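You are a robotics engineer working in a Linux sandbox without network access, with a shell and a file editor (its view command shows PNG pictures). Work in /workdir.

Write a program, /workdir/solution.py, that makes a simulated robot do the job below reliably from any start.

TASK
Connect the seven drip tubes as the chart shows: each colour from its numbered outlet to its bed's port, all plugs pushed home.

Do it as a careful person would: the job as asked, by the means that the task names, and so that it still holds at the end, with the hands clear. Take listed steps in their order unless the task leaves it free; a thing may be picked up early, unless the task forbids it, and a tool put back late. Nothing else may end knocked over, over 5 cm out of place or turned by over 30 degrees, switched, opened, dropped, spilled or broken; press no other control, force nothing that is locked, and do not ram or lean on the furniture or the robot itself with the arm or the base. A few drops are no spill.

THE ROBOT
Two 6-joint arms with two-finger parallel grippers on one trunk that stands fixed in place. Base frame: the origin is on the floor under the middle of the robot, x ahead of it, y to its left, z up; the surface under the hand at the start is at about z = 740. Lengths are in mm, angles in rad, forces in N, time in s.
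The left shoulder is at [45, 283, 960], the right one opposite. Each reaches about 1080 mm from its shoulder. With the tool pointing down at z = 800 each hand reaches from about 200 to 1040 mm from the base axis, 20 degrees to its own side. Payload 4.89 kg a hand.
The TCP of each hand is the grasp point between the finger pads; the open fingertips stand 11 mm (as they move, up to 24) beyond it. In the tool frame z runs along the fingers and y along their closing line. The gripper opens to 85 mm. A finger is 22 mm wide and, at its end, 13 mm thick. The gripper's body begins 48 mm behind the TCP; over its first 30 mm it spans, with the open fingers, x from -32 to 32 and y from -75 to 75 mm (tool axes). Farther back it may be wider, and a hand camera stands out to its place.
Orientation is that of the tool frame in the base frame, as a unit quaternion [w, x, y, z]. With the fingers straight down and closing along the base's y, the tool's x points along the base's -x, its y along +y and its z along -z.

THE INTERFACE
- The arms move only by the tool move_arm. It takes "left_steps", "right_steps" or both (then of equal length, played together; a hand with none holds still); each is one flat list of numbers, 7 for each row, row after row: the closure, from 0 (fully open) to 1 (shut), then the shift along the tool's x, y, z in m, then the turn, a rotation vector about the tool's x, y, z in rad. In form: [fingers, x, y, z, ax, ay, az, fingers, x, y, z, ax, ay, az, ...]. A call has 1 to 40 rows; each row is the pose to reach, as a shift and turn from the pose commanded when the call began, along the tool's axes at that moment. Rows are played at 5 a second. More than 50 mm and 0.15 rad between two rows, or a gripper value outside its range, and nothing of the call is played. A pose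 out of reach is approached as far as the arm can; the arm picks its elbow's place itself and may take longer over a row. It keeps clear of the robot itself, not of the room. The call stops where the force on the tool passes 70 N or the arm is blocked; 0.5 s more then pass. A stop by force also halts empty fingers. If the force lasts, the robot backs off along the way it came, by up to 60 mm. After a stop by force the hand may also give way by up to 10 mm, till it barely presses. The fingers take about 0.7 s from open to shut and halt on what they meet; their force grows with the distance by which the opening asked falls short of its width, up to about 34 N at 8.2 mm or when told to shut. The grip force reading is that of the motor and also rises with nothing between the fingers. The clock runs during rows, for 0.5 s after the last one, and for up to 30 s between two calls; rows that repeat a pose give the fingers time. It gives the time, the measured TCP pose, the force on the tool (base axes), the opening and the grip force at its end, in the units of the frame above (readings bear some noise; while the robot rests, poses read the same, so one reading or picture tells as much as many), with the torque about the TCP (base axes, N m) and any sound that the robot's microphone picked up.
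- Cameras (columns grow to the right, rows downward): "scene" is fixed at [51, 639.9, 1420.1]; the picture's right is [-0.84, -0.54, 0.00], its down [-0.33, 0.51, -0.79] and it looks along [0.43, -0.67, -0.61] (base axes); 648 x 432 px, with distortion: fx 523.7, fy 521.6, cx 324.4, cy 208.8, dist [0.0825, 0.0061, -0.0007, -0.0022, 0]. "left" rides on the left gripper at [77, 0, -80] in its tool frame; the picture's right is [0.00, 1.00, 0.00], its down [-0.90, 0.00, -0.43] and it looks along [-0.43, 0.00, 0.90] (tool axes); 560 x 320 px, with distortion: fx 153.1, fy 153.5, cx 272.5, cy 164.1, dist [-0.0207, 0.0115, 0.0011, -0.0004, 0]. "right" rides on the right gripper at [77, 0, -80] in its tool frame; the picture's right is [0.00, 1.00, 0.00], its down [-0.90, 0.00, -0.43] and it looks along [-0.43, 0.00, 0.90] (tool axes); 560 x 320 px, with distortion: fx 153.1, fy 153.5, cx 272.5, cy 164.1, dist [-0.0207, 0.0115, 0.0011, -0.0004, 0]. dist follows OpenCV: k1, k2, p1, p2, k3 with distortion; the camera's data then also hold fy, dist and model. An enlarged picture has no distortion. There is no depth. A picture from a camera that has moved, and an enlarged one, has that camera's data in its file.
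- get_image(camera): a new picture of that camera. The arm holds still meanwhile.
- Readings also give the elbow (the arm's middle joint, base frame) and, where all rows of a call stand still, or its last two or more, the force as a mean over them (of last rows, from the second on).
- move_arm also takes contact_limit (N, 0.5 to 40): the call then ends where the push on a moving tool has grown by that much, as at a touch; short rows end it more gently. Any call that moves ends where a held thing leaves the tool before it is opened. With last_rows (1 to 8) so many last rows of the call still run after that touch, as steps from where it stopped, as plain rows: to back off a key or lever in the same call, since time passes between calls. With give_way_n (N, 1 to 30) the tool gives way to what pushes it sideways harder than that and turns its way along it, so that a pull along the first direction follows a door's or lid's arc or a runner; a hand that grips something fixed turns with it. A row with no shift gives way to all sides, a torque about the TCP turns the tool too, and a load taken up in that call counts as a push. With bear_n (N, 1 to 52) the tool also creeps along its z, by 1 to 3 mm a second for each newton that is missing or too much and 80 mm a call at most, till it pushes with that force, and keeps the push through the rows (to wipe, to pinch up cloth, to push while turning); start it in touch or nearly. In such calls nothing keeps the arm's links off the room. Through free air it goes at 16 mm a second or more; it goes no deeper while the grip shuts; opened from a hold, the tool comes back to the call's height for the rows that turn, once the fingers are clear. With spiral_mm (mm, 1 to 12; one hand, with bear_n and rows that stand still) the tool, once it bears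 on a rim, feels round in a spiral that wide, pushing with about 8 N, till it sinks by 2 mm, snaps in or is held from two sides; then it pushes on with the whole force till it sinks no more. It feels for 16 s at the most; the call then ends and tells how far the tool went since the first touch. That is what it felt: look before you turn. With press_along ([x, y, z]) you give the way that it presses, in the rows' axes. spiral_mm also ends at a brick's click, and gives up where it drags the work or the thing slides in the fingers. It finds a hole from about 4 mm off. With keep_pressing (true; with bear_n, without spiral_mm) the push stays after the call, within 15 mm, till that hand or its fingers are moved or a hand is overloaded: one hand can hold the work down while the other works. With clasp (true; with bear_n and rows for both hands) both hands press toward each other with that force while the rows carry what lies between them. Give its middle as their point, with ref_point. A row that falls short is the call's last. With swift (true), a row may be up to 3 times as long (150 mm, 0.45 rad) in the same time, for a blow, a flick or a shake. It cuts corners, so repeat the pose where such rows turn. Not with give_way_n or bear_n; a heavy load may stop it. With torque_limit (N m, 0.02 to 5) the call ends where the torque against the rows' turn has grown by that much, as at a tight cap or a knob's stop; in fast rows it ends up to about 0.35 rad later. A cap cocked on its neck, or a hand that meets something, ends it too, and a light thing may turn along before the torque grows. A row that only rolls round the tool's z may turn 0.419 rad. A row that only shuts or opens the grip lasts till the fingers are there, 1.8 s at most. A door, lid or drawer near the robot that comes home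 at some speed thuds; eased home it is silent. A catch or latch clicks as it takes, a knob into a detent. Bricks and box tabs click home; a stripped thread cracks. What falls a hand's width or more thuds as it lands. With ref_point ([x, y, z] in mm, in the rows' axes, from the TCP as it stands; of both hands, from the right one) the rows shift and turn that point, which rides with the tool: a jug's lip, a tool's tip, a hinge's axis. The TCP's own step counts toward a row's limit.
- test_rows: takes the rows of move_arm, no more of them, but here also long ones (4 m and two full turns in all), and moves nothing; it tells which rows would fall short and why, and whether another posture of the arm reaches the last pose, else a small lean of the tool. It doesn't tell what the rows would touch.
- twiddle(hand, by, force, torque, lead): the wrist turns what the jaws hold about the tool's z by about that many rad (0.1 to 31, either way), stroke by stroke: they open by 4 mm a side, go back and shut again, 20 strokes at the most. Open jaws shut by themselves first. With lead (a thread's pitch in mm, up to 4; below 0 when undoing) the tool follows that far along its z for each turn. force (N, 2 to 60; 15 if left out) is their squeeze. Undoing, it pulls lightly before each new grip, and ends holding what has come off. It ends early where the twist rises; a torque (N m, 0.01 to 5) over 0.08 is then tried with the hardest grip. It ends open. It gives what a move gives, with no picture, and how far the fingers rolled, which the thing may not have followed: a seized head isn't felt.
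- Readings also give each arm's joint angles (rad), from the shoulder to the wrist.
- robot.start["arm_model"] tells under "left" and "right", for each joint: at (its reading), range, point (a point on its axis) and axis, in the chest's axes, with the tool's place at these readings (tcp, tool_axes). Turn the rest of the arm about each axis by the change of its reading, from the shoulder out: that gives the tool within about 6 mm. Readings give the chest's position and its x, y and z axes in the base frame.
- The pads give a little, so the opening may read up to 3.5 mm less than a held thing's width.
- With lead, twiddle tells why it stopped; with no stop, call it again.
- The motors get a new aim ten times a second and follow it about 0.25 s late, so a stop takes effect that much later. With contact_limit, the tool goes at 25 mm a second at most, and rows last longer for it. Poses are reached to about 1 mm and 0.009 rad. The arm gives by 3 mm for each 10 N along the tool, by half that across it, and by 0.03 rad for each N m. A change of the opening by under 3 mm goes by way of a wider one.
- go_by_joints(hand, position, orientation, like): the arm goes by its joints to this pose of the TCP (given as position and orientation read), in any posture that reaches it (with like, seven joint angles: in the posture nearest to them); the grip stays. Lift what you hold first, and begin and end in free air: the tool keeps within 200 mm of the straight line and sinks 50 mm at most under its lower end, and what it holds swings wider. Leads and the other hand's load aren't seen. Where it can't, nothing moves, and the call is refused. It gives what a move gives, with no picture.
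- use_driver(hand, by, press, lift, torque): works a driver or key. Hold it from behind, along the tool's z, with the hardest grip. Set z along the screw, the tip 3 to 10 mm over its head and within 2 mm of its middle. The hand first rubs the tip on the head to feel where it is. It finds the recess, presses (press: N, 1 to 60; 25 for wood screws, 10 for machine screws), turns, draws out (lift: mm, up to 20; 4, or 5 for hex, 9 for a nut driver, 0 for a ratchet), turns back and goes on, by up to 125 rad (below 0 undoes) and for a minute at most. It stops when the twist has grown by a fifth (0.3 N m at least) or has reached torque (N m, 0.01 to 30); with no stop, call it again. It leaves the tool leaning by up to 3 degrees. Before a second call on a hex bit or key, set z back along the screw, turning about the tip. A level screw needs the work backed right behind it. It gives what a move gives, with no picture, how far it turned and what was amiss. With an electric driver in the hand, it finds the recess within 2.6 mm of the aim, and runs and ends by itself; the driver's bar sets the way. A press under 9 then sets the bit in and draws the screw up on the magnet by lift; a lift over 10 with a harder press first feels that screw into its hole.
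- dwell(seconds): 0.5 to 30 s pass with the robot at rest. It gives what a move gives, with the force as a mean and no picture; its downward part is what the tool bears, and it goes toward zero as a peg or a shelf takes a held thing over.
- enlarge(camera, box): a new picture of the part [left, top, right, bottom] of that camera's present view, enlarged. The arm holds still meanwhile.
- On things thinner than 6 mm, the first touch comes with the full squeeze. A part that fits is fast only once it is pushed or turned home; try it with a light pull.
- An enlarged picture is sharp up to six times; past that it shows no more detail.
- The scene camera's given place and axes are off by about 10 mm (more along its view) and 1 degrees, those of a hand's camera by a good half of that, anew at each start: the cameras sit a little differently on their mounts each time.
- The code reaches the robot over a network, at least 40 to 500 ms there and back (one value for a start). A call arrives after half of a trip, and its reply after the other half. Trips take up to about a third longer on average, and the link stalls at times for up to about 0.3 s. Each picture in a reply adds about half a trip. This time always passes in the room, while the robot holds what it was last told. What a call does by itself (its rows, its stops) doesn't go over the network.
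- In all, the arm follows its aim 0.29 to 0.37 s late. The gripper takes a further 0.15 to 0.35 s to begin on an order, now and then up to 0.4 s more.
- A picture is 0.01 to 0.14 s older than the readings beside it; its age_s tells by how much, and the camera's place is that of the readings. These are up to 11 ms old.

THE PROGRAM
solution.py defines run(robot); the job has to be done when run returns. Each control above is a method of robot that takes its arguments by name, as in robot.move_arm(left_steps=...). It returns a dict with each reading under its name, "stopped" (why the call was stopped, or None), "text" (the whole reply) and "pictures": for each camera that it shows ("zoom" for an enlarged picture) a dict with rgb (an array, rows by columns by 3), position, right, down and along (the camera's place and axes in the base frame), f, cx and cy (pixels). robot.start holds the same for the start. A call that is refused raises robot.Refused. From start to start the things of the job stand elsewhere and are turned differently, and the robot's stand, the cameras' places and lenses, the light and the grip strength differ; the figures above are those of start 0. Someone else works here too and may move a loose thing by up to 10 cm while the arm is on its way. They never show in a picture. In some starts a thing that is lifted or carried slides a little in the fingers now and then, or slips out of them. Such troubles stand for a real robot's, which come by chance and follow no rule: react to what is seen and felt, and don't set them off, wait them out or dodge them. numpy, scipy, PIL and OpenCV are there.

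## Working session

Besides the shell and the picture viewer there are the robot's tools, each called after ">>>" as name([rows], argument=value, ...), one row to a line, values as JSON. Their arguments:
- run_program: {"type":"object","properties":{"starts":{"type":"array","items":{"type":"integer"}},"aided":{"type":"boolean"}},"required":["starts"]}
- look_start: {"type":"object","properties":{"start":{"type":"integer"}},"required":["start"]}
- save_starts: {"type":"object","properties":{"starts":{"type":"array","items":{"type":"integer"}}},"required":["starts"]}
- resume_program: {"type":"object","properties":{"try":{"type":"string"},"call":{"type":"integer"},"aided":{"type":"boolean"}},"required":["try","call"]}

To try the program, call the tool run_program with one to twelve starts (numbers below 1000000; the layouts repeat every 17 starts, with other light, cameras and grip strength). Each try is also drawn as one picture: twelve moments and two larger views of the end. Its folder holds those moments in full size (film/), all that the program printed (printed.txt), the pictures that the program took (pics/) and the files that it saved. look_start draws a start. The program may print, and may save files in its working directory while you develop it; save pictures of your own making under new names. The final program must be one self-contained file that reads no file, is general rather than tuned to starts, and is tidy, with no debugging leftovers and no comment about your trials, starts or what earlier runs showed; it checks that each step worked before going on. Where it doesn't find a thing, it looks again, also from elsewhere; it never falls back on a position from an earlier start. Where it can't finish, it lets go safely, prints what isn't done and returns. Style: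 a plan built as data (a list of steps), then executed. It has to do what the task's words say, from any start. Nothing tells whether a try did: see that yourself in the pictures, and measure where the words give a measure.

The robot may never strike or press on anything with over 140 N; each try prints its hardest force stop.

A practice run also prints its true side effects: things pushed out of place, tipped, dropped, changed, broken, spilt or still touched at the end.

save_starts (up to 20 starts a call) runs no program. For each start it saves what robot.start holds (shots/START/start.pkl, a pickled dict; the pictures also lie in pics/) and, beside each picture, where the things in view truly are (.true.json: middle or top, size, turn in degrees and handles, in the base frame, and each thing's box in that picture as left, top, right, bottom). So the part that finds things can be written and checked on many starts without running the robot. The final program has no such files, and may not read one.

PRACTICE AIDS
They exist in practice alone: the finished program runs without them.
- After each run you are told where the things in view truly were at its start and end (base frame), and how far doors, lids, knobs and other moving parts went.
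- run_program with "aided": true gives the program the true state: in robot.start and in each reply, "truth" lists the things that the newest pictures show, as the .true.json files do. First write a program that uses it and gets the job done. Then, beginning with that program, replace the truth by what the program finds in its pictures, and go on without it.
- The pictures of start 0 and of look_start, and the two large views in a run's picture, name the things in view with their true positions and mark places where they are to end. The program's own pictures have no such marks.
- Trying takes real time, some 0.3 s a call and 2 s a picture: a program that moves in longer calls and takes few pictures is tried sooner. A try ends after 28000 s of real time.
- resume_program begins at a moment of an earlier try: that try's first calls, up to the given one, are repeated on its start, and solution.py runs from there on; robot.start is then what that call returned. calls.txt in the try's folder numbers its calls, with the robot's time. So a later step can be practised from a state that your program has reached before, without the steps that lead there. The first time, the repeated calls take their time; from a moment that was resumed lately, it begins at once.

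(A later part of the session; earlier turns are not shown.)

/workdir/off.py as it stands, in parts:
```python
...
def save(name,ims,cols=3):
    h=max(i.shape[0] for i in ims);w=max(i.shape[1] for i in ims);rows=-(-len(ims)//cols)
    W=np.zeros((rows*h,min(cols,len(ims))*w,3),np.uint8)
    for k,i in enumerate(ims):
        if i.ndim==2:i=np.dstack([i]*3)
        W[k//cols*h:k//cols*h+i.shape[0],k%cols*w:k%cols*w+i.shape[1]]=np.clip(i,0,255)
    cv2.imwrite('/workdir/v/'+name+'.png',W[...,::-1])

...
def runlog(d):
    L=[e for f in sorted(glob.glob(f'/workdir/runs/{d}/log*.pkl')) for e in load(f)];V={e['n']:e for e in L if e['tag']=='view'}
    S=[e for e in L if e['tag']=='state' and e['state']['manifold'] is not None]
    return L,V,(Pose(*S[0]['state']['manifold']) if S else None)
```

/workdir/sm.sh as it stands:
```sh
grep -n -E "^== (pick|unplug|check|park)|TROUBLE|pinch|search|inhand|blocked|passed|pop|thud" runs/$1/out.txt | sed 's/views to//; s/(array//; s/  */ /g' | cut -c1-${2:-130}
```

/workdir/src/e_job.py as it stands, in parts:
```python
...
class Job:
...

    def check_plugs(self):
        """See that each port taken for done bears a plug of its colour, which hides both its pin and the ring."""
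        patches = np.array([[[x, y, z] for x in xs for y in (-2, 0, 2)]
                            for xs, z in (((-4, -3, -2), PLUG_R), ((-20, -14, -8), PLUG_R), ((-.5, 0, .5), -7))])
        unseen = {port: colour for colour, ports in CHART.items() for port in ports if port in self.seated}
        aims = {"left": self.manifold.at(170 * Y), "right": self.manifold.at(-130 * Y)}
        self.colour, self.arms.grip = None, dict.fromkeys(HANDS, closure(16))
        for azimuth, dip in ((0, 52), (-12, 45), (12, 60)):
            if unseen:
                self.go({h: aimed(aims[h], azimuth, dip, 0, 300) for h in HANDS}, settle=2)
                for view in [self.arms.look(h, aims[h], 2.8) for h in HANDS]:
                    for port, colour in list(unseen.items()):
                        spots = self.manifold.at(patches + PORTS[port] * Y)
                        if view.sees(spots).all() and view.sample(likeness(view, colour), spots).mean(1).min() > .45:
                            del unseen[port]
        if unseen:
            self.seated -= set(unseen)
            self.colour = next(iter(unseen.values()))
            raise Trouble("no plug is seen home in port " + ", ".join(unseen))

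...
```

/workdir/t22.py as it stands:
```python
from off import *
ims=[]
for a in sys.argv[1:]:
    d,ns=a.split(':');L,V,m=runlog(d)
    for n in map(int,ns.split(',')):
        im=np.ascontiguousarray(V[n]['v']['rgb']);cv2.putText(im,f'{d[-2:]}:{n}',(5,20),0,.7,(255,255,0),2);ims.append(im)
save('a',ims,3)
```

>>> run_program(starts=[46,34,43,54,55,39,35,44,50,57,48,15])

```text
start 46: the program ran to its end; ended at 1070 s after 509 calls; force stops 0; side effects: none; picture: runs/033_start46/film.png
truly, at the start (base frame, mm): red drip tube middle [456.0, 342.0, 744.0]; red plug middle [552.0, 310.0, 747.0], turned -95.0 degrees; red plug middle [556.0, 356.0, 747.0], turned -96.0 degrees; blue drip tube middle [459.0, 244.0, 744.0]; blue plug middle [546.0, 191.0, 747.0], turned -108.0 degrees; blue plug middle [560.0, 237.0, 747.0], turned -108.0 degrees; yellow drip tube middle [476.0, 413.0, 748.0]; yellow plug middle [486.0, 518.0, 748.0], turned 161.0 degrees; yellow plug middle [556.0, 483.0, 748.0], turned 146.0 degrees; green drip tube middle [394.0, 136.0, 744.0]; green plug middle [473.0, 71.0, 747.0], turned -115.0 degrees; green plug middle [494.0, 115.0, 747.0], turned -116.0 degrees; orange drip tube middle [474.0, -111.0, 746.0]; orange plug middle [572.0, -117.0, 747.0], turned -100.0 degrees; orange plug middle [563.0, -167.0, 747.0], turned -103.0 degrees; purple drip tube middle [380.0, -94.0, 744.0]
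truly, at the end (base frame, mm): red drip tube middle [490.0, 263.0, 790.0]; red plug middle [583.0, 335.0, 790.0], turned 91.0 degrees; red plug middle [583.0, 190.0, 790.0], turned 90.0 degrees; blue drip tube middle [503.0, 263.0, 786.0]; blue plug middle [583.0, 150.0, 790.0], turned -91.0 degrees; blue plug middle [583.0, 375.0, 790.0], turned -88.0 degrees; yellow drip tube middle [495.0, 203.0, 781.0]; yellow plug middle [583.0, 110.0, 790.0], turned -91.0 degrees; yellow plug middle [583.0, 295.0, 790.0], turned -88.0 degrees; green drip tube middle [496.0, 164.0, 777.0]; green plug middle [583.0, 70.0, 790.0], turned -91.0 degrees; green plug middle [583.0, 255.0, 790.0], turned -89.0 degrees; orange drip tube middle [491.0, -49.0, 783.0]; orange plug middle [583.0, -115.0, 790.0], turned 88.0 degrees; orange plug middle [584.0, 30.0, 790.0], turned 90.0 degrees; purple drip tube middle [495.0, -102.0, 786.0]
take_plug: stopped in row 8 (right hand): the held thing left the tool; the commanded pose is now the measured one

start 34: the program ran to its end; ended at 1330 s after 510 calls; force stops 0; side effects: none; picture: runs/033_start34/film.png
truly, at the start (base frame, mm): red drip tube middle [416.0, 104.0, 744.0]; red plug middle [517.0, 88.0, 747.0], turned -85.0 degrees; red plug middle [513.0, 136.0, 747.0], turned -85.0 degrees; blue drip tube middle [385.0, -27.0, 744.0]; blue plug middle [489.0, -44.0, 747.0], turned -85.0 degrees; blue plug middle [474.0, 27.0, 747.0], turned -74.0 degrees; yellow drip tube middle [390.0, 308.0, 744.0]; yellow plug middle [488.0, 294.0, 747.0], turned -91.0 degrees; yellow plug middle [489.0, 342.0, 747.0], turned -91.0 degrees; green drip tube middle [391.0, 175.0, 744.0]; green plug middle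 [493.0, 184.0, 747.0], turned -71.0 degrees; green plug middle [478.0, 229.0, 747.0], turned -72.0 degrees; orange drip tube middle [268.0, -189.0, 744.0]; orange plug middle [369.0, -176.0, 747.0], turned -96.0 degrees; orange plug middle [364.0, -223.0, 747.0], turned -96.0 degrees; purple drip tube middle [405.0, -137.0, 744.0]
truly, at the end (base frame, mm): red drip tube middle [440.0, 162.0, 782.0]; red plug middle [533.0, 235.0, 790.0], turned 91.0 degrees; red plug middle [533.0, 90.0, 790.0], turned 89.0 degrees; blue drip tube middle [452.0, 163.0, 791.0]; blue plug middle [532.0, 50.0, 790.0], turned -91.0 degrees; blue plug middle [533.0, 274.0, 790.0], turned -88.0 degrees; yellow drip tube middle [445.0, 106.0, 789.0]; yellow plug middle [533.0, 195.0, 790.0], turned 91.0 degrees; yellow plug middle [533.0, 10.0, 790.0], turned 89.0 degrees; green drip tube middle [445.0, 64.0, 782.0]; green plug middle [533.0, -30.0, 790.0], turned -91.0 degrees; green plug middle [533.0, 155.0, 790.0], turned -89.0 degrees; orange drip tube middle [440.0, -143.0, 788.0]; orange plug middle [533.0, -215.0, 790.0], turned 89.0 degrees; orange plug middle [533.0, -70.0, 790.0], turned 90.0 degrees; purple drip tube middle [445.0, -203.0, 782.0]

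start 43: the program ran to its end; ended at 1060 s after 500 calls; force stops 0; side effects: none; picture: runs/033_start43/film.png
truly, at the start (base frame, mm): red drip tube middle [560.0, 311.0, 744.0]; red plug middle [651.0, 351.0, 747.0], turned -58.0 degrees; red plug middle [626.0, 392.0, 747.0], turned -58.0 degrees; blue drip tube middle [557.0, -6.0, 750.0]; blue plug middle [659.0, -6.0, 748.0], turned -77.0 degrees; blue plug middle [648.0, 39.0, 748.0], turned -77.0 degrees; yellow drip tube middle [417.0, 379.0, 744.0]; yellow plug middle [499.0, 319.0, 747.0], turned -112.0 degrees; yellow plug middle [518.0, 363.0, 747.0], turned -113.0 degrees; green drip tube middle [508.0, 140.0, 744.0]; green plug middle [600.0, 184.0, 747.0], turned -51.0 degrees; green plug middle [569.0, 221.0, 747.0], turned -51.0 degrees; orange drip tube middle [389.0, -91.0, 745.0]; orange plug middle [486.0, -61.0, 750.0], turned -86.0 degrees; orange plug middle [489.0, -100.0, 747.0], turned -82.0 degrees; purple drip tube middle [496.0, -55.0, 748.0]
truly, at the end (base frame, mm): red drip tube middle [590.0, 265.0, 784.0]; red plug middle [683.0, 335.0, 790.0], turned 91.0 degrees; red plug middle [683.0, 190.0, 790.0], turned 90.0 degrees; blue drip tube middle [603.0, 264.0, 794.0]; blue plug middle [683.0, 375.0, 790.0], turned 91.0 degrees; blue plug middle [683.0, 150.0, 790.0], turned 89.0 degrees; yellow drip tube middle [595.0, 202.0, 790.0]; yellow plug middle [683.0, 295.0, 790.0], turned 91.0 degrees; yellow plug middle [683.0, 110.0, 790.0], turned 90.0 degrees; green drip tube middle [595.0, 164.0, 783.0]; green plug middle [683.0, 70.0, 790.0], turned -91.0 degrees; green plug middle [683.0, 255.0, 790.0], turned -89.0 degrees; orange drip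 tube middle [590.0, -43.0, 788.0]; orange plug middle [683.0, -115.0, 790.0], turned 89.0 degrees; orange plug middle [683.0, 30.0, 790.0], turned 90.0 degrees; purple drip tube middle [595.0, -103.0, 783.0]

start 54: the program ran to its end; ended at 1257 s after 572 calls; force stops 0; side effects: none; picture: runs/033_start54/film.png
truly, at the start (base frame, mm): red drip tube middle [450.0, 127.0, 744.0]; red plug middle [530.0, 58.0, 747.0], turned -102.0 degrees; red plug middle [539.0, 105.0, 747.0], turned -101.0 degrees; blue drip tube middle [336.0, 32.0, 744.0]; blue plug middle [408.0, -43.0, 752.0], turned -122.0 degrees; blue plug middle [437.0, 13.0, 747.0], turned -116.0 degrees; yellow drip tube middle [388.0, 259.0, 744.0]; yellow plug middle [480.0, 216.0, 747.0], turned -101.0 degrees; yellow plug middle [490.0, 263.0, 747.0], turned -101.0 degrees; green drip tube middle [450.0, 250.0, 755.0]; green plug middle [401.0, 167.0, 752.0], turned -41.0 degrees; green plug middle [424.0, 158.0, 753.0], turned -7.0 degrees; orange drip tube middle [471.0, -193.0, 744.0]; orange plug middle [535.0, -114.0, 747.0], turned -53.0 degrees; orange plug middle [563.0, -152.0, 747.0], turned -52.0 degrees; purple drip tube middle [364.0, -245.0, 745.0]
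truly, at the end (base frame, mm): red drip tube middle [491.0, 155.0, 794.0]; red plug middle [583.0, 235.0, 790.0], turned 90.0 degrees; red plug middle [583.0, 90.0, 790.0], turned 89.0 degrees; blue drip tube middle [502.0, 164.0, 785.0]; blue plug middle [582.0, 51.0, 790.0], turned -92.0 degrees; blue plug middle [583.0, 275.0, 790.0], turned -88.0 degrees; yellow drip tube middle [496.0, 104.0, 778.0]; yellow plug middle [583.0, 10.0, 790.0], turned -90.0 degrees; yellow plug middle [583.0, 195.0, 790.0], turned -89.0 degrees; green drip tube middle [495.0, 62.0, 793.0]; green plug middle [583.0, 155.0, 790.0], turned 91.0 degrees; green plug middle [583.0, -30.0, 790.0], turned 90.0 degrees; orange drip tube middle [490.0, -144.0, 782.0]; orange plug middle [583.0, -70.0, 790.0], turned -90.0 degrees; orange plug middle [583.0, -215.0, 790.0], turned -91.0 degrees; purple drip tube middle [495.0, -203.0, 784.0]
take_plug: no green plug was seen dangling
pick_up_tube: the fingers missed the red tube

start 55: the program ran to its end; ended at 1078 s after 495 calls; force stops 0; side effects: none; picture: runs/033_start55/film.png
truly, at the start (base frame, mm): red drip tube middle [409.0, 183.0, 744.0]; red plug middle [504.0, 147.0, 747.0], turned -97.0 degrees; red plug middle [510.0, 195.0, 747.0], turned -97.0 degrees; blue drip tube middle [422.0, -193.0, 744.0]; blue plug middle [516.0, -151.0, 747.0], turned -52.0 degrees; blue plug middle [479.0, -106.0, 747.0], turned -47.0 degrees; yellow drip tube middle [237.0, 234.0, 744.0]; yellow plug middle [315.0, 166.0, 747.0], turned -116.0 degrees; yellow plug middle [340.0, 225.0, 747.0], turned -110.0 degrees; green drip tube middle [424.0, 72.0, 744.0]; green plug middle [522.0, 45.0, 747.0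], turned -92.0 degrees; green plug middle [524.0, 93.0, 747.0], turned -92.0 degrees; orange drip tube middle [402.0, -259.0, 746.0]; orange plug middle [488.0, -308.0, 748.0], turned -133.0 degrees; orange plug middle [470.0, -334.0, 747.0], turned -125.0 degrees; purple drip tube middle [249.0, -361.0, 744.0]
truly, at the end (base frame, mm): red drip tube middle [440.0, 112.0, 788.0]; red plug middle [533.0, 185.0, 790.0], turned 91.0 degrees; red plug middle [533.0, 40.0, 790.0], turned 90.0 degrees; blue drip tube middle [453.0, 114.0, 794.0]; blue plug middle [533.0, 225.0, 790.0], turned 92.0 degrees; blue plug middle [533.0, 0.0, 790.0], turned 89.0 degrees; yellow drip tube middle [445.0, 53.0, 786.0]; yellow plug middle [533.0, -40.0, 790.0], turned -90.0 degrees; yellow plug middle [533.0, 145.0, 790.0], turned -88.0 degrees; green drip tube middle [446.0, 12.0, 783.0]; green plug middle [533.0, 105.0, 790.0], turned 91.0 degrees; green plug middle [533.0, -80.0, 790.0], turned 90.0 degrees; orange drip tube middle [441.0, -194.0, 776.0]; orange plug middle [533.0, -120.0, 790.0], turned -90.0 degrees; orange plug middle [533.0, -265.0, 790.0], turned -91.0 degrees; purple drip tube middle [445.0, -253.0, 786.0]

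start 39: the program ran to its end; ended at 1056 s after 505 calls; force stops 0; side effects: none; picture: runs/033_start39/film.png
truly, at the start (base frame, mm): red drip tube middle [510.0, 278.0, 744.0]; red plug middle [610.0, 257.0, 747.0], turned -88.0 degrees; red plug middle [609.0, 305.0, 747.0], turned -88.0 degrees; blue drip tube middle [482.0, 115.0, 750.0]; blue plug middle [553.0, 51.0, 748.0], turned 39.0 degrees; blue plug middle [571.0, 75.0, 748.0], turned 73.0 degrees; yellow drip tube middle [546.0, 378.0, 744.0]; yellow plug middle [640.0, 383.0, 747.0], turned -87.0 degrees; yellow plug middle [638.0, 431.0, 747.0], turned -87.0 degrees; green drip tube middle [483.0, 120.0, 746.0]; green plug middle [581.0, 163.0, 747.0], turned -51.0 degrees; green plug middle [523.0, 218.0, 748.0], turned -38.0 degrees; orange drip tube middle [521.0, -133.0, 747.0]; orange plug middle [585.0, -52.0, 747.0], turned -56.0 degrees; orange plug middle [611.0, -92.0, 747.0], turned -56.0 degrees; purple drip tube middle [475.0, -231.0, 744.0]
truly, at the end (base frame, mm): red drip tube middle [540.0, 213.0, 787.0]; red plug middle [633.0, 285.0, 790.0], turned 91.0 degrees; red plug middle [633.0, 140.0, 790.0], turned 90.0 degrees; blue drip tube middle [553.0, 212.0, 794.0]; blue plug middle [633.0, 325.0, 790.0], turned 91.0 degrees; blue plug middle [633.0, 100.0, 790.0], turned 89.0 degrees; yellow drip tube middle [546.0, 158.0, 788.0]; yellow plug middle [633.0, 245.0, 790.0], turned 92.0 degrees; yellow plug middle [633.0, 60.0, 790.0], turned 89.0 degrees; green drip tube middle [545.0, 113.0, 793.0]; green plug middle [633.0, 205.0, 790.0], turned 91.0 degrees; green plug middle [633.0, 20.0, 790.0], turned 90.0 degrees; orange drip tube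 middle [541.0, -98.0, 781.0]; orange plug middle [633.0, -20.0, 790.0], turned -90.0 degrees; orange plug middle [633.0, -165.0, 790.0], turned -91.0 degrees; purple drip tube middle [545.0, -153.0, 788.0]

start 35: the program ran to its end; ended at 1021 s after 494 calls; force stops 0; side effects: none; picture: runs/033_start35/film.png
truly, at the start (base frame, mm): red drip tube middle [576.0, 54.0, 746.0]; red plug middle [676.0, 61.0, 747.0], turned -73.0 degrees; red plug middle [662.0, 107.0, 748.0], turned -73.0 degrees; blue drip tube middle [567.0, -105.0, 746.0]; blue plug middle [667.0, -134.0, 747.0], turned -82.0 degrees; blue plug middle [660.0, -86.0, 747.0], turned -83.0 degrees; yellow drip tube middle [540.0, 223.0, 744.0]; yellow plug middle [641.0, 239.0, 747.0], turned -67.0 degrees; yellow plug middle [622.0, 283.0, 747.0], turned -67.0 degrees; green drip tube middle [541.0, -12.0, 744.0]; green plug middle [642.0, 10.0, 747.0], turned -60.0 degrees; green plug middle [618.0, 51.0, 747.0], turned -60.0 degrees; orange drip tube middle [564.0, -269.0, 747.0]; orange plug middle [655.0, -249.0, 747.0], turned -93.0 degrees; orange plug middle [653.0, -297.0, 747.0], turned -93.0 degrees; purple drip tube middle [414.0, -229.0, 744.0]
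truly, at the end (base frame, mm): red drip tube middle [590.0, 163.0, 779.0]; red plug middle [683.0, 90.0, 790.0], turned -90.0 degrees; red plug middle [683.0, 235.0, 790.0], turned -89.0 degrees; blue drip tube middle [605.0, 169.0, 787.0]; blue plug middle [683.0, 50.0, 790.0], turned -91.0 degrees; blue plug middle [683.0, 274.0, 790.0], turned -88.0 degrees; yellow drip tube middle [595.0, 103.0, 784.0]; yellow plug middle [683.0, 10.0, 790.0], turned -91.0 degrees; yellow plug middle [683.0, 195.0, 790.0], turned -89.0 degrees; green drip tube middle [596.0, 66.0, 780.0]; green plug middle [683.0, -30.0, 790.0], turned -91.0 degrees; green plug middle [683.0, 155.0, 790.0], turned -88.0 degrees; orange drip tube middle [595.0, -147.0, 782.0]; orange plug middle [683.0, -215.0, 790.0], turned 89.0 degrees; orange plug middle [683.0, -70.0, 790.0], turned 90.0 degrees; purple drip tube middle [595.0, -202.0, 790.0]

start 44: the program ran to its end; ended at 1248 s after 582 calls; force stops 0; side effects: none; picture: runs/033_start44/film.png
truly, at the start (base frame, mm): red drip tube middle [408.0, 244.0, 744.0]; red plug middle [509.0, 257.0, 747.0], turned -69.0 degrees; red plug middle [492.0, 301.0, 747.0], turned -69.0 degrees; blue drip tube middle [510.0, 223.0, 744.0]; blue plug middle [595.0, 199.0, 747.0], turned -112.0 degrees; blue plug middle [613.0, 243.0, 747.0], turned -112.0 degrees; yellow drip tube middle [482.0, 389.0, 744.0]; yellow plug middle [583.0, 401.0, 747.0], turned -70.0 degrees; yellow plug middle [567.0, 446.0, 747.0], turned -70.0 degrees; green drip tube middle [499.0, 43.0, 754.0]; green plug middle [599.0, 54.0, 748.0], turned -69.0 degrees; green plug middle [582.0, 97.0, 748.0], turned -71.0 degrees; orange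 drip tube middle [496.0, -10.0, 744.0]; orange plug middle [596.0, -5.0, 747.0], turned -101.0 degrees; orange plug middle [591.0, -45.0, 747.0], turned -97.0 degrees; purple drip tube middle [452.0, -152.0, 744.0]
truly, at the end (base frame, mm): red drip tube middle [540.0, 263.0, 791.0]; red plug middle [633.0, 335.0, 790.0], turned 91.0 degrees; red plug middle [633.0, 190.0, 790.0], turned 90.0 degrees; blue drip tube middle [555.0, 259.0, 797.0]; blue plug middle [634.0, 150.0, 790.0], turned -90.0 degrees; blue plug middle [633.0, 375.0, 790.0], turned -89.0 degrees; yellow drip tube middle [545.0, 202.0, 789.0]; yellow plug middle [633.0, 295.0, 790.0], turned 91.0 degrees; yellow plug middle [633.0, 110.0, 790.0], turned 90.0 degrees; green drip tube middle [545.0, 163.0, 787.0]; green plug middle [633.0, 70.0, 790.0], turned -90.0 degrees; green plug middle [633.0, 255.0, 790.0], turned -89.0 degrees; orange drip tube middle [540.0, -43.0, 786.0]; orange plug middle [633.0, 30.0, 790.0], turned -90.0 degrees; orange plug middle [633.0, -115.0, 790.0], turned -91.0 degrees; purple drip tube middle [546.0, -103.0, 777.0]
take_plug: no blue plug was seen dangling

start 50: the program ran to its end; ended at 1430 s after 580 calls; force stops 0; side effects: none; picture: runs/033_start50/film.png
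truly, at the start (base frame, mm): red drip tube middle [752.0, 159.0, 744.0]; red plug middle [852.0, 138.0, 747.0], turned -88.0 degrees; red plug middle [851.0, 186.0, 747.0], turned -88.0 degrees; blue drip tube middle [740.0, 61.0, 750.0]; blue plug middle [832.0, 27.0, 747.0], turned -104.0 degrees; blue plug middle [844.0, 73.0, 747.0], turned -104.0 degrees; yellow drip tube middle [584.0, 191.0, 744.0]; yellow plug middle [681.0, 224.0, 747.0], turned -58.0 degrees; yellow plug middle [655.0, 264.0, 747.0], turned -58.0 degrees; green drip tube middle [671.0, 38.0, 744.0]; green plug middle [772.0, 56.0, 747.0], turned -66.0 degrees; green plug middle [752.0, 100.0, 747.0], turned -66.0 degrees; orange drip tube middle [704.0, -183.0, 744.0]; orange plug middle [805.0, -166.0, 747.0], turned -94.0 degrees; orange plug middle [801.0, -214.0, 747.0], turned -94.0 degrees; purple drip tube middle [768.0, -227.0, 745.0]
truly, at the end (base frame, mm): red drip tube middle [790.0, 164.0, 778.0]; red plug middle [883.0, 90.0, 790.0], turned -90.0 degrees; red plug middle [883.0, 235.0, 790.0], turned -89.0 degrees; blue drip tube middle [804.0, 164.0, 786.0]; blue plug middle [883.0, 275.0, 790.0], turned 92.0 degrees; blue plug middle [883.0, 50.0, 790.0], turned 89.0 degrees; yellow drip tube middle [795.0, 103.0, 784.0]; yellow plug middle [883.0, 195.0, 790.0], turned 91.0 degrees; yellow plug middle [883.0, 10.0, 790.0], turned 89.0 degrees; green drip tube middle [795.0, 64.0, 783.0]; green plug middle [883.0, -30.0, 790.0], turned -91.0 degrees; green plug middle [883.0, 155.0, 790.0], turned -88.0 degrees; orange drip tube middle [790.0, -144.0, 780.0]; orange plug middle [883.0, -70.0, 790.0], turned -90.0 degrees; orange plug middle [883.0, -215.0, 790.0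], turned -91.0 degrees; purple drip tube middle [796.0, -200.0, 781.0]
take_plug: the fingers missed the green plug
take_plug: no green plug was seen dangling

start 57: the program ran to its end; ended at 1067 s after 507 calls; force stops 0; side effects: none; picture: runs/033_start57/film.png
truly, at the start (base frame, mm): red drip tube middle [357.0, 240.0, 746.0]; red plug middle [447.0, 191.0, 747.0], turned -105.0 degrees; red plug middle [456.0, 229.0, 748.0], turned -111.0 degrees; blue drip tube middle [517.0, 84.0, 745.0]; blue plug middle [607.0, 40.0, 747.0], turned -106.0 degrees; blue plug middle [620.0, 86.0, 747.0], turned -106.0 degrees; yellow drip tube middle [425.0, 276.0, 744.0]; yellow plug middle [517.0, 319.0, 747.0], turned -51.0 degrees; yellow plug middle [487.0, 357.0, 747.0], turned -51.0 degrees; green drip tube middle [454.0, 102.0, 744.0]; green plug middle [548.0, 64.0, 747.0], turned -99.0 degrees; green plug middle [556.0, 111.0, 747.0], turned -99.0 degrees; orange drip tube middle [523.0, -116.0, 746.0]; orange plug middle [596.0, -49.0, 747.0], turned -56.0 degrees; orange plug middle [623.0, -88.0, 747.0], turned -55.0 degrees; purple drip tube middle [388.0, -181.0, 744.0]
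truly, at the end (base frame, mm): red drip tube middle [539.0, 263.0, 788.0]; red plug middle [634.0, 190.0, 790.0], turned -90.0 degrees; red plug middle [633.0, 335.0, 790.0], turned -89.0 degrees; blue drip tube middle [554.0, 265.0, 783.0]; blue plug middle [633.0, 375.0, 790.0], turned 92.0 degrees; blue plug middle [633.0, 151.0, 790.0], turned 88.0 degrees; yellow drip tube middle [545.0, 203.0, 787.0]; yellow plug middle [634.0, 110.0, 790.0], turned -90.0 degrees; yellow plug middle [633.0, 295.0, 790.0], turned -89.0 degrees; green drip tube middle [545.0, 162.0, 782.0]; green plug middle [633.0, 255.0, 790.0], turned 92.0 degrees; green plug middle [633.0, 70.0, 790.0], turned 90.0 degrees; orange drip tube middle [541.0, -41.0, 777.0]; orange plug middle [633.0, 30.0, 790.0], turned -90.0 degrees; orange plug middle [633.0, -115.0, 790.0], turned -91.0 degrees; purple drip tube middle [545.0, -103.0, 791.0]

start 48: the program ran to its end; ended at 1026 s after 494 calls; force stops 0; side effects: none; picture: runs/033_start48/film.png
truly, at the start (base frame, mm): red drip tube middle [297.0, -8.0, 743.0]; red plug middle [398.0, -16.0, 747.0], turned -81.0 degrees; red plug middle [391.0, 31.0, 747.0], turned -81.0 degrees; blue drip tube middle [480.0, 8.0, 744.0]; blue plug middle [565.0, -48.0, 747.0], turned -110.0 degrees; blue plug middle [581.0, -3.0, 747.0], turned -110.0 degrees; yellow drip tube middle [528.0, 271.0, 744.0]; yellow plug middle [615.0, 257.0, 747.0], turned -105.0 degrees; yellow plug middle [628.0, 303.0, 747.0], turned -105.0 degrees; green drip tube middle [520.0, 147.0, 744.0]; green plug middle [618.0, 119.0, 747.0], turned -92.0 degrees; green plug middle [619.0, 167.0, 747.0], turned -92.0 degrees; orange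 drip tube middle [521.0, -328.0, 750.0]; orange plug middle [604.0, -276.0, 748.0], turned -67.0 degrees; orange plug middle [623.0, -320.0, 747.0], turned -66.0 degrees; purple drip tube middle [433.0, -288.0, 744.0]
truly, at the end (base frame, mm): red drip tube middle [540.0, 113.0, 790.0]; red plug middle [633.0, 40.0, 790.0], turned -89.0 degrees; red plug middle [633.0, 185.0, 790.0], turned -88.0 degrees; blue drip tube middle [553.0, 112.0, 784.0]; blue plug middle [633.0, 1.0, 790.0], turned -91.0 degrees; blue plug middle [633.0, 225.0, 790.0], turned -88.0 degrees; yellow drip tube middle [547.0, 61.0, 790.0]; yellow plug middle [633.0, 145.0, 790.0], turned 91.0 degrees; yellow plug middle [634.0, -40.0, 790.0], turned 90.0 degrees; green drip tube middle [546.0, 14.0, 778.0]; green plug middle [633.0, -80.0, 790.0], turned -91.0 degrees; green plug middle [633.0, 105.0, 790.0], turned -89.0 degrees; orange drip tube middle [542.0, -197.0, 778.0]; orange plug middle [633.0, -264.0, 790.0], turned 89.0 degrees; orange plug middle [633.0, -120.0, 790.0], turned 90.0 degrees; purple drip tube middle [545.0, -252.0, 787.0]

start 15: the program ran to its end; ended at 1345 s after 560 calls; force stops 0; side effects: none; picture: runs/033_start15/film.png
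truly, at the start (base frame, mm): red drip tube middle [501.0, 221.0, 744.0]; red plug middle [598.0, 253.0, 747.0], turned -58.0 degrees; red plug middle [573.0, 294.0, 747.0], turned -58.0 degrees; blue drip tube middle [494.0, -16.0, 744.0]; blue plug middle [595.0, -9.0, 747.0], turned -72.0 degrees; blue plug middle [581.0, 37.0, 747.0], turned -72.0 degrees; yellow drip tube middle [366.0, 262.0, 744.0]; yellow plug middle [468.0, 256.0, 747.0], turned -80.0 degrees; yellow plug middle [460.0, 303.0, 747.0], turned -80.0 degrees; green drip tube middle [499.0, 98.0, 744.0]; green plug middle [601.0, 90.0, 747.0], turned -80.0 degrees; green plug middle [593.0, 138.0, 747.0], turned -81.0 degrees; orange drip tube middle [421.0, -198.0, 744.0]; orange plug middle [521.0, -174.0, 747.0], turned -90.0 degrees; orange plug middle [520.0, -222.0, 747.0], turned -90.0 degrees; purple drip tube middle [483.0, -268.0, 744.0]
truly, at the end (base frame, mm): red drip tube middle [540.0, 162.0, 782.0]; red plug middle [633.0, 235.0, 790.0], turned 91.0 degrees; red plug middle [633.0, 90.0, 790.0], turned 90.0 degrees; blue drip tube middle [553.0, 162.0, 791.0]; blue plug middle [633.0, 50.0, 790.0], turned -91.0 degrees; blue plug middle [633.0, 274.0, 790.0], turned -87.0 degrees; yellow drip tube middle [545.0, 102.0, 794.0]; yellow plug middle [633.0, 195.0, 790.0], turned 91.0 degrees; yellow plug middle [633.0, 10.0, 790.0], turned 90.0 degrees; green drip tube middle [545.0, 62.0, 786.0]; green plug middle [633.0, 155.0, 790.0], turned 91.0 degrees; green plug middle [633.0, -30.0, 790.0], turned 90.0 degrees; orange drip tube middle [540.0, -144.0, 782.0]; orange plug middle [633.0, -70.0, 790.0], turned -90.0 degrees; orange plug middle [633.0, -215.0, 790.0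], turned -91.0 degrees; purple drip tube middle [545.0, -203.0, 795.0]
take_plug: no purple plug was seen dangling
```

```bash
cd /workdir; cp -r src src_v033; cat > t25.py <<'E'
from off import *
ims=[]
for d in sorted(glob.glob(f'runs/{sys.argv[1]}_start*')):
    L,V,m=runlog(d[5:]);C=[e for e in V.values() if e['step']=='check_plugs']
    im=np.ascontiguousarray([e for e in C if e['v']['hand']=='right'][-1]['v']['rgb'][::-1,::-1]);cv2.putText(im,d[5:]+f' {len(C)}',(5,20),0,.7,(255,255,0),2);ims.append(im)
save('a',ims,3)
E
python t25.py 033; for s in 46 54 44 50 15; do echo "--- $s"; sh sm.sh 033_start$s 140 | grep -B7 -A4 TROUBLE; done; for d in runs/033_*; do echo $d inhand $(grep -c inhand $d/out.txt) search $(grep -c search $d/out.txt) thud $(grep -c thud $d/out.txt) snap $(grep -c snap $d/out.txt); done
```

```text
--- 46
133: search 46 [-188.2 -70.7 172.5] [ 44. 15. -89.] 0.58 next []
145: inhand 49 [ 1.29 0. -1.38] 23.3 0.72
159: inhand 53 [-0.99 0. 0.31] 21.0 0.75
168:== pick_up_tube () purple call 158 cpu 49
176: pinch white [-241. -107.8] [0.8 0.6] 60
194: search 62 [-189.1 -79.3 183. ] [ 37. -10. -92.] 0.42 next [0.29, 0.28]
206: search 65 [-193.3 -71.9 182.6] [ 42. 25. -87.] 0.47 next [0.29, 0.28]
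213:!! TROUBLE stopped in row 8 (right hand): the held thing left the tool; the commanded pose is now the measured one
223: search 68 [-138. -59. 181.3] [ 22. 43. -87.] 0.5 next [0.36, 0.2]
235: inhand 71 [0.47 0. 1.4 ] 21.5 0.72
249: inhand 75 [ 2.24 0. -1.79] 20.5 0.7
258:== pick_up_tube () white call 240 cpu 79
--- 54
237: inhand 75 [-3.35 0. 0.34] 23.6 0.72
246:== pick_up_tube () orange call 231 cpu 75
253: pinch green [-154.3 288.3] [-0.2 -1. ] 82
271: search 84 [-319.4 193.8 99. ] [-29. 76. -58.] 0.0 next [0.0, 0.0]
275: search 87 [-327.4 185.4 131.8] [ 10. 66. -74.] 0.0 next [0.0, 0.0]
279: search 90 [-319.9 226.5 112.5] [-85. 6. -53.] 0.0 next [0.0, 0.0]
283: search 93 [-327.9 204.8 49.3] [-11. 57. -81.] 0.0 next [0.0, 0.0]
289:!! TROUBLE no green plug was seen dangling
295:== pick_up_tube () green call 283 cpu 111
302: pinch yellow [-217.4 319.5] [ 1. -0.2] 99
320: search 101 [-194.7 40.9 176.2] [ 36. 16. -92.] 0.7 next [0.34, 0.33]
332: search 104 [-189.7 31.8 174.1] [ 42. -19. -89.] 0.73 next [0.17]
344: inhand 107 [0.2 0. 1.03] 20.4 0.76
358: inhand 111 [ 1.27 0. -1.16] 22.2 0.74
367:== pick_up_tube () yellow call 349 cpu 138
373: pinch red [-187.2 170.4] [ 0.7 -0.7] 118
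380:!! TROUBLE the fingers missed the red tube
386:== pick_up_tube () red call 363 cpu 142
392: pinch blue [-261.7 97.8] [ 0.9 -0.4] 123
410: search 125 [-192.3 42.7 181. ] [ 36. 16. -92.] 0.62 next []
422: search 128 [-189.8 30.3 176.2] [ 42. -18. -89.] 0.71 next []
--- 44
20:== pick_up_tube () None call 27 cpu 8
30: pinch blue [-144.9 124.9] [0.9 0.5] 22
48: search 24 [-173.3 -59.2 176.5] [ 65. 44. -62.] 0.09 next [0.05, 0.04]
52: search 27 [-168.7 -45.2 174.7] [ 69. 46. -55.] 0.04 next [0.04, 0.04]
56: search 30 [-192.7 -122.6 268.1] [ 6. 72. -69.] 0.0 next [0.0, 0.0]
60: search 33 [-172.8 -51.6 173. ] [ 72. 27. -64.] 0.06 next []
66:!! TROUBLE no blue plug was seen dangling
72:== pick_up_tube () blue call 79 cpu 40
82: pinch green [-134.8 23.6] [ 1. -0.1] 39
100: search 41 [-221.5 -75.3 169.2] [ 36. -6. -93.] 0.63 next []
112: search 44 [-194.3 -62. 191. ] [ 52. -7. -85.] 0.64 next []
--- 50
432: inhand 125 [0.8 0. 1.37] 20.0 0.71
446: inhand 129 [-0.73 -0. -0.21] 20.6 0.76
455:== pick_up_tube () white call 423 cpu 148
459: pinch green [-310. 41.5] [ 1. -0.2] 136
477: search 138 [-321.3 199.1 105.4] [-25. 68. -69.] 0.0 next [0.0, 0.0]
481: search 141 [-106.8 73.4 284.3] [ 55. 13. -82.] 0.0 next [0.0, 0.0]
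485: search 144 [-106.5 73.4 284.5] [ 53. 9. -84.] 0.46 next [0.41]
491:!! TROUBLE the fingers missed the green plug
501: search 147 [-324.8 196.7 104.6] [-35. 68. -65.] 0.0 next [0.0, 0.0]
505: search 150 [-164. 145.8 280.8] [ 12. -89. -43.] 0.11 next [0.1, 0.0]
509: search 153 [-282.3 199.3 120.8] [ 6. 39. -92.] 0.0 next [0.0, 0.0]
513: search 156 [-333.2 195.4 73.1] [-37. 65. -67.] 0.0 next [0.0, 0.0]
519:!! TROUBLE no green plug was seen dangling
525:== pick_up_tube () green call 503 cpu 196
529: pinch green [-198. 119.8] [ 0.8 -0.6] 162
547: search 164 [-218.1 29.8 175.1] [ 43. -24. -87.] 0.29 next [0.18]
551: search 167 [-217.9 31.2 173.5] [ 34. -7. -94.] 0.61 next [0.31]
--- 15
160: inhand 53 [-0.49 -0. -2.25] 20.1 0.76
169:== pick_up_tube () orange call 159 cpu 47
177: pinch purple [-175.8 -264.5] [1. 0.] 60
195: search 62 [-222.3 17.5 223.1] [ 19. -45. -87.] 0.16 next [0.12, 0.11]
199: search 65 [-243. 5.4 253.2] [ 22. -68. -70.] 0.22 next [0.18, 0.12]
203: search 68 [-233.3 45. 278.1] [ 64. -16. -75.] 0.19 next [0.06, 0.06]
207: search 71 [-221.8 16.9 190.9] [-32. -59. -74.] 0.11 next [0.09, 0.07]
213:!! TROUBLE no purple plug was seen dangling
219:== pick_up_tube () purple call 211 cpu 82
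227: pinch red [-139.1 218.7] [0.9 0.5] 77
245: search 79 [-197.8 41.8 180.9] [ 35. 15. -93.] 0.49 next []
257: search 82 [-197.9 33.5 175.7] [ 46. -11. -88.] 0.6 next [0.21]
runs/033_start15 inhand 15 search 19 thud 0 snap 14
runs/033_start34 inhand 14 search 15 thud 1 snap 14
runs/033_start35 inhand 14 search 14 thud 0 snap 14
runs/033_start39 inhand 16 search 14 thud 0 snap 14
runs/033_start43 inhand 14 search 15 thud 0 snap 14
runs/033_start44 inhand 14 search 24 thud 0 snap 14
runs/033_start46 inhand 14 search 15 thud 0 snap 14
runs/033_start48 inhand 14 search 14 thud 1 snap 14
runs/033_start50 inhand 14 search 22 thud 1 snap 14
runs/033_start54 inhand 14 search 20 thud 0 snap 14
runs/033_start55 inhand 14 search 14 thud 1 snap 14
runs/033_start57 inhand 15 search 15 thud 0 snap 14
```

View /workdir/v/a.png

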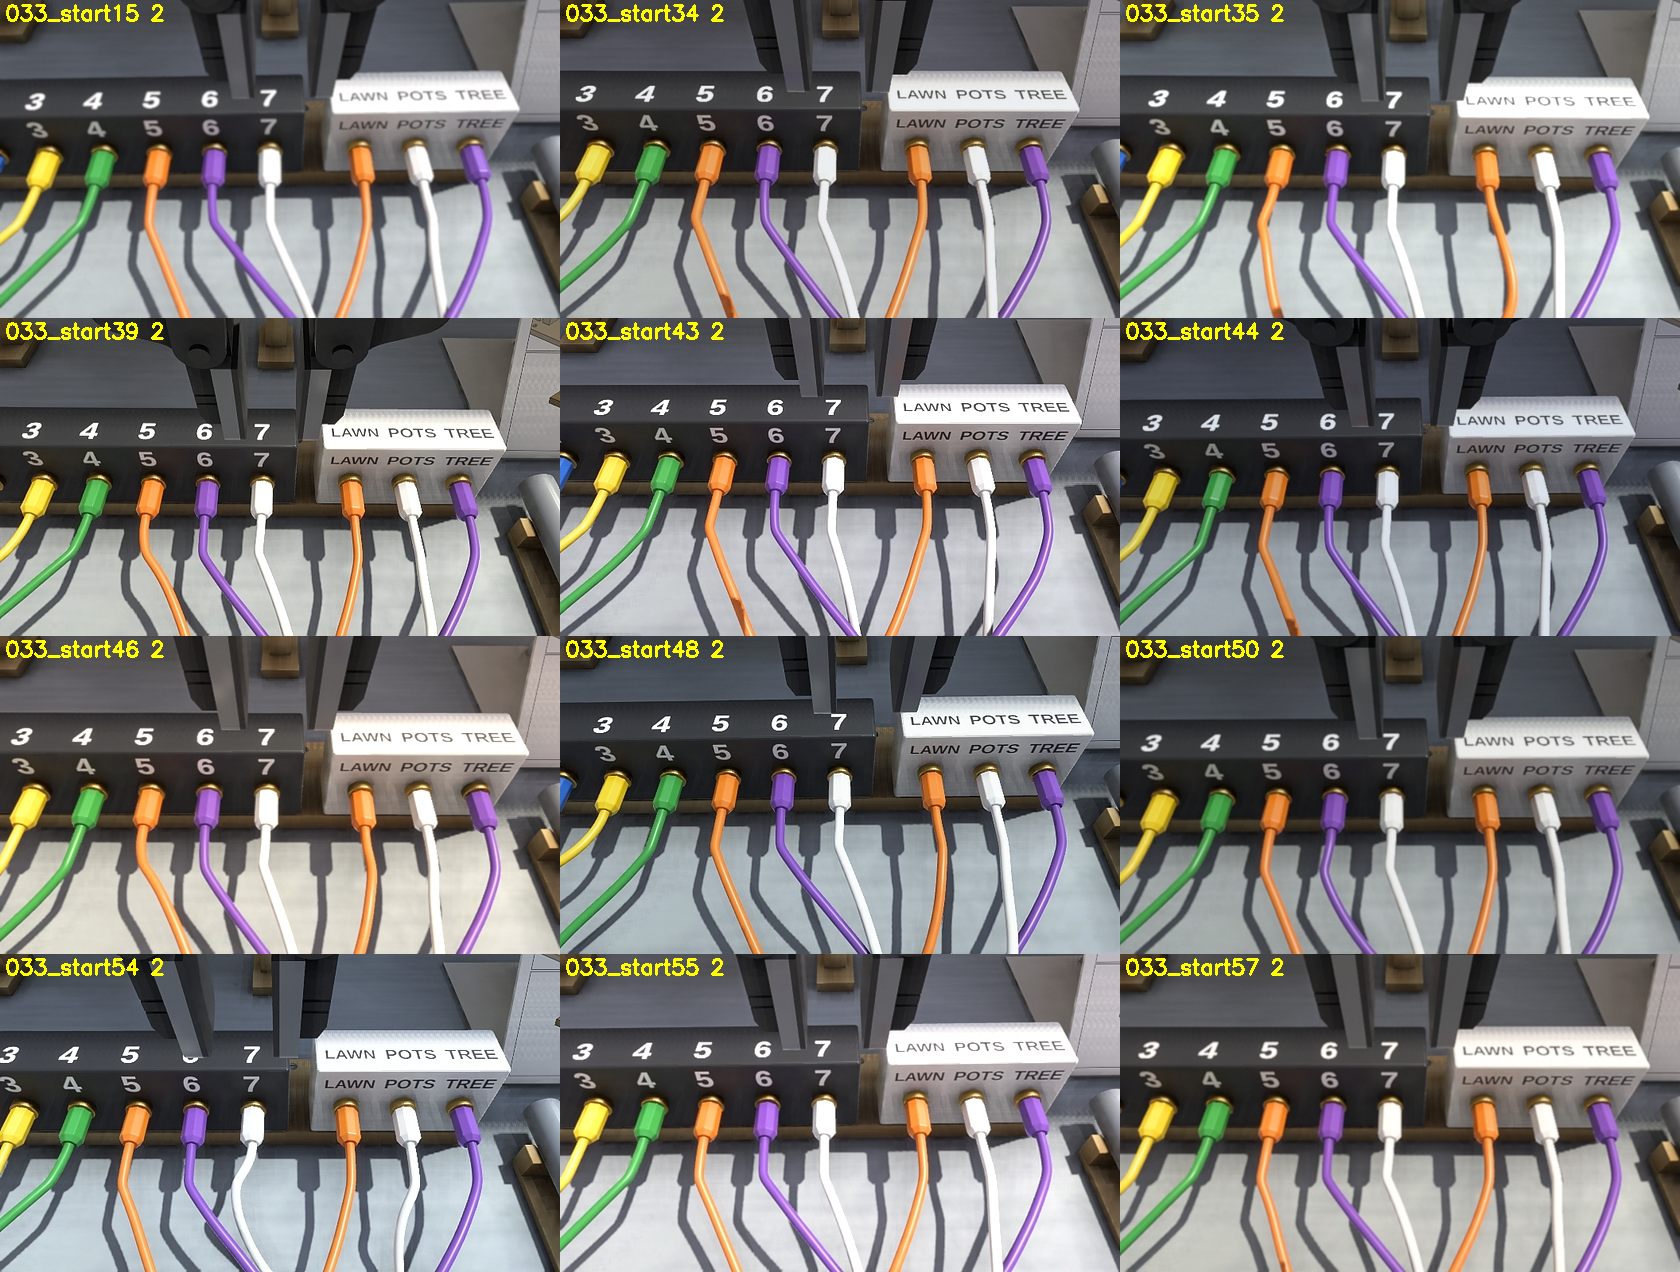

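```bash
cd /workdir && grep -h -B4 thud runs/033_*/out.txt | cut -c1-150; python t22.py 033_start44:24,25,26,33,34,35 033_start15:62,63,64,65,66,67 033_start50:137,144,145; sed -n 36,48p runs/033_start44/out.txt | cut -c1-150
```

```text
  search 66 [-217.9   29.7  175.3] [ 39. -12. -91.] 0.68 next []
  #196 t=505.6 l [-213.7  102.   219.2] err [-1.3  1.   0.8] 0.5 F [-0.1, -0.3, 0.2] op 40.1  
  #197 t=508.2 l [-222.2   45.5  195.5] err [ 0.2 -0.3 -1.6] 0.1 F [-0.4, -0.5, -0.4] op 40.1  
  #198 t=510.8 l [-222.2   45.6  195.4] err [ 0.   0.1 -0.1] 0.0 F [-0.1, 0.3, -0.2] op 14.6  
  #199 t=513.1 r [-212.7   29.2  389.7] err [0. 0. 0.] 0.0 F [-0.4, 0.3, -0.4] op 30.3  heard: thud
--
  search 24 [-230.4   78.9  156.3] [ 43. -23. -88.] 0.63 next []
  #53 t=99.1 l [-222.9  154.4  192.7] err [1.3 0.5 0.2] 0.2 F [0.4, -0.3, -0.3] op 40.1  
  #54 t=101.2 l [-235.1   97.2  176. ] err [ 0.2 -0.  -0.2] 0.2 F [0.2, 0.2, -0.4] op 40.1  
  #55 t=102.9 l [-235.1   97.2  176. ] err [0. 0. 0.] 0.0 F [1.3, -0.2, 0.4] op 14.2  
  #56 t=104.4 r [-215.6   80.2  389.2] err [ 0.  -0.1  0.1] 0.0 F [-0.3, 0.8, 0.5] op 30.2  heard: thud
--
  search 81 [-189.7   36.8  190.3] [ 50.  18. -85.] 0.63 next []
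  #251 t=608.8 r [-190.   -35.7  229.6] err [-1.2  1.3  0.3] 0.2 F [0.0, -0.3, -0.6] op 39.2  
  #252 t=610.9 r [-196.2   19.   211.1] err [ 0.5 -0.4  0.8] 0.2 F [0.1, -0.6, 0.0] op 39.2  
  #253 t=612.7 r [-196.1   18.8  211.2] err [ 0.1 -0.2  0.1] 0.0 F [0.2, -0.1, 0.3] op 15.1  
  #254 t=614.6 l [-215.2   29.4  390.3] err [-0.1  0.   0. ] 0.5 F [0.0, -0.5, -0.3] op 30.0  heard: thud, thud, thud
--
  search 119 [-233.8   86.7  143.6] [ 44.  -9. -89.] 0.59 next []
  #384 t=841.8 l [-229.2  156.6  189.9] err [ 2.9 -0.2  1.3] 0.4 F [0.2, 0.1, 0.0] op 40.4  
  #385 t=844.0 l [-241.9  102.   165.7] err [-2.2 -0.   0.2] 0.3 F [0.0, -0.1, 0.3] op 40.4  
  #386 t=845.8 l [-241.9  102.1  165.6] err [ 0.   0.1 -0.1] 0.5 F [-0.7, -0.5, -0.1] op 15.1  
  #387 t=847.4 r [-215.6   80.8  390.7] err [-0.1  0.   0. ] 0.0 F [-0.2, 0.4, 0.5] op 30.5  heard: thud
  #37 t=45.6 l [-137.   127.1  -14.5] err [ 0.1 -0.  -0.5] 0.3 F [0.0, -0.4, -0.7] op 16.7  
  #38 t=47.1 l [-136.8  126.9  -21.5] err [ 0.3 -0.2  0.5] 0.3 F [-0.2, 0.1, -0.7] op 16.7  
  #39 t=49.1 l [-138.   126.7  -25.1] err [-0.9 -0.4  1.9] 0.3 F [-0.6, 0.0, -0.1] op 16.7 stopped in row 7 (left hand): the force on the tool changed
  #40 t=50.0 l [-137.9  126.6  -25. ] err [ 0.1 -0.1 -0.4] 0.2 F [-0.7, -0.1, 0.1] op 16.7  
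  #41 t=51.6 l [-137.4  127.6  -24.9] err [0.5 1.  0.1] 0.0 F [0.9, 0.3, 0.7] op 5.1  
  #43 t=64.2 l [-137.4  127.2  250.1] err [-0.3  0.1  0.1] 0.3 F [0.1, 0.0, 0.6] op 5.1  
== take_plug () blue call 43 cpu 13
  #44 t=65.7 r [-169.7 -399.5  309.8] err [ 0.3  0.8 -0.2] 0.1 F [1.2, 0.6, -0.9] op 39.3  
  #45 t=69.3 l [-215.8  -70.8  389.2] err [-0.8 -0.4 -0.8] 0.3 F [1.7, 0.1, -0.9] op 5.1  
  #47 t=83.8 r [-283.2 -225.9  177.7] err [-0.3 -1.3  0.7] 0.4 F [0.2, -0.4, 0.0] op 39.3  
  #49 t=85.5 r [-207.6 -216.6  222.7] err [-1.7  1.6  1.4] 0.3 F [-0.6, -1.0, 0.7] op 39.3  
  #51 t=87.2 r [-131.5 -227.1  177.3] err [-0.3  1.1  0.3] 0.4 F [0.0, 0.4, 0.3] op 39.3  
  search 24 [-173.3  -59.2  176.5] [ 65.  44. -62.] 0.09 next [0.05, 0.04]
```

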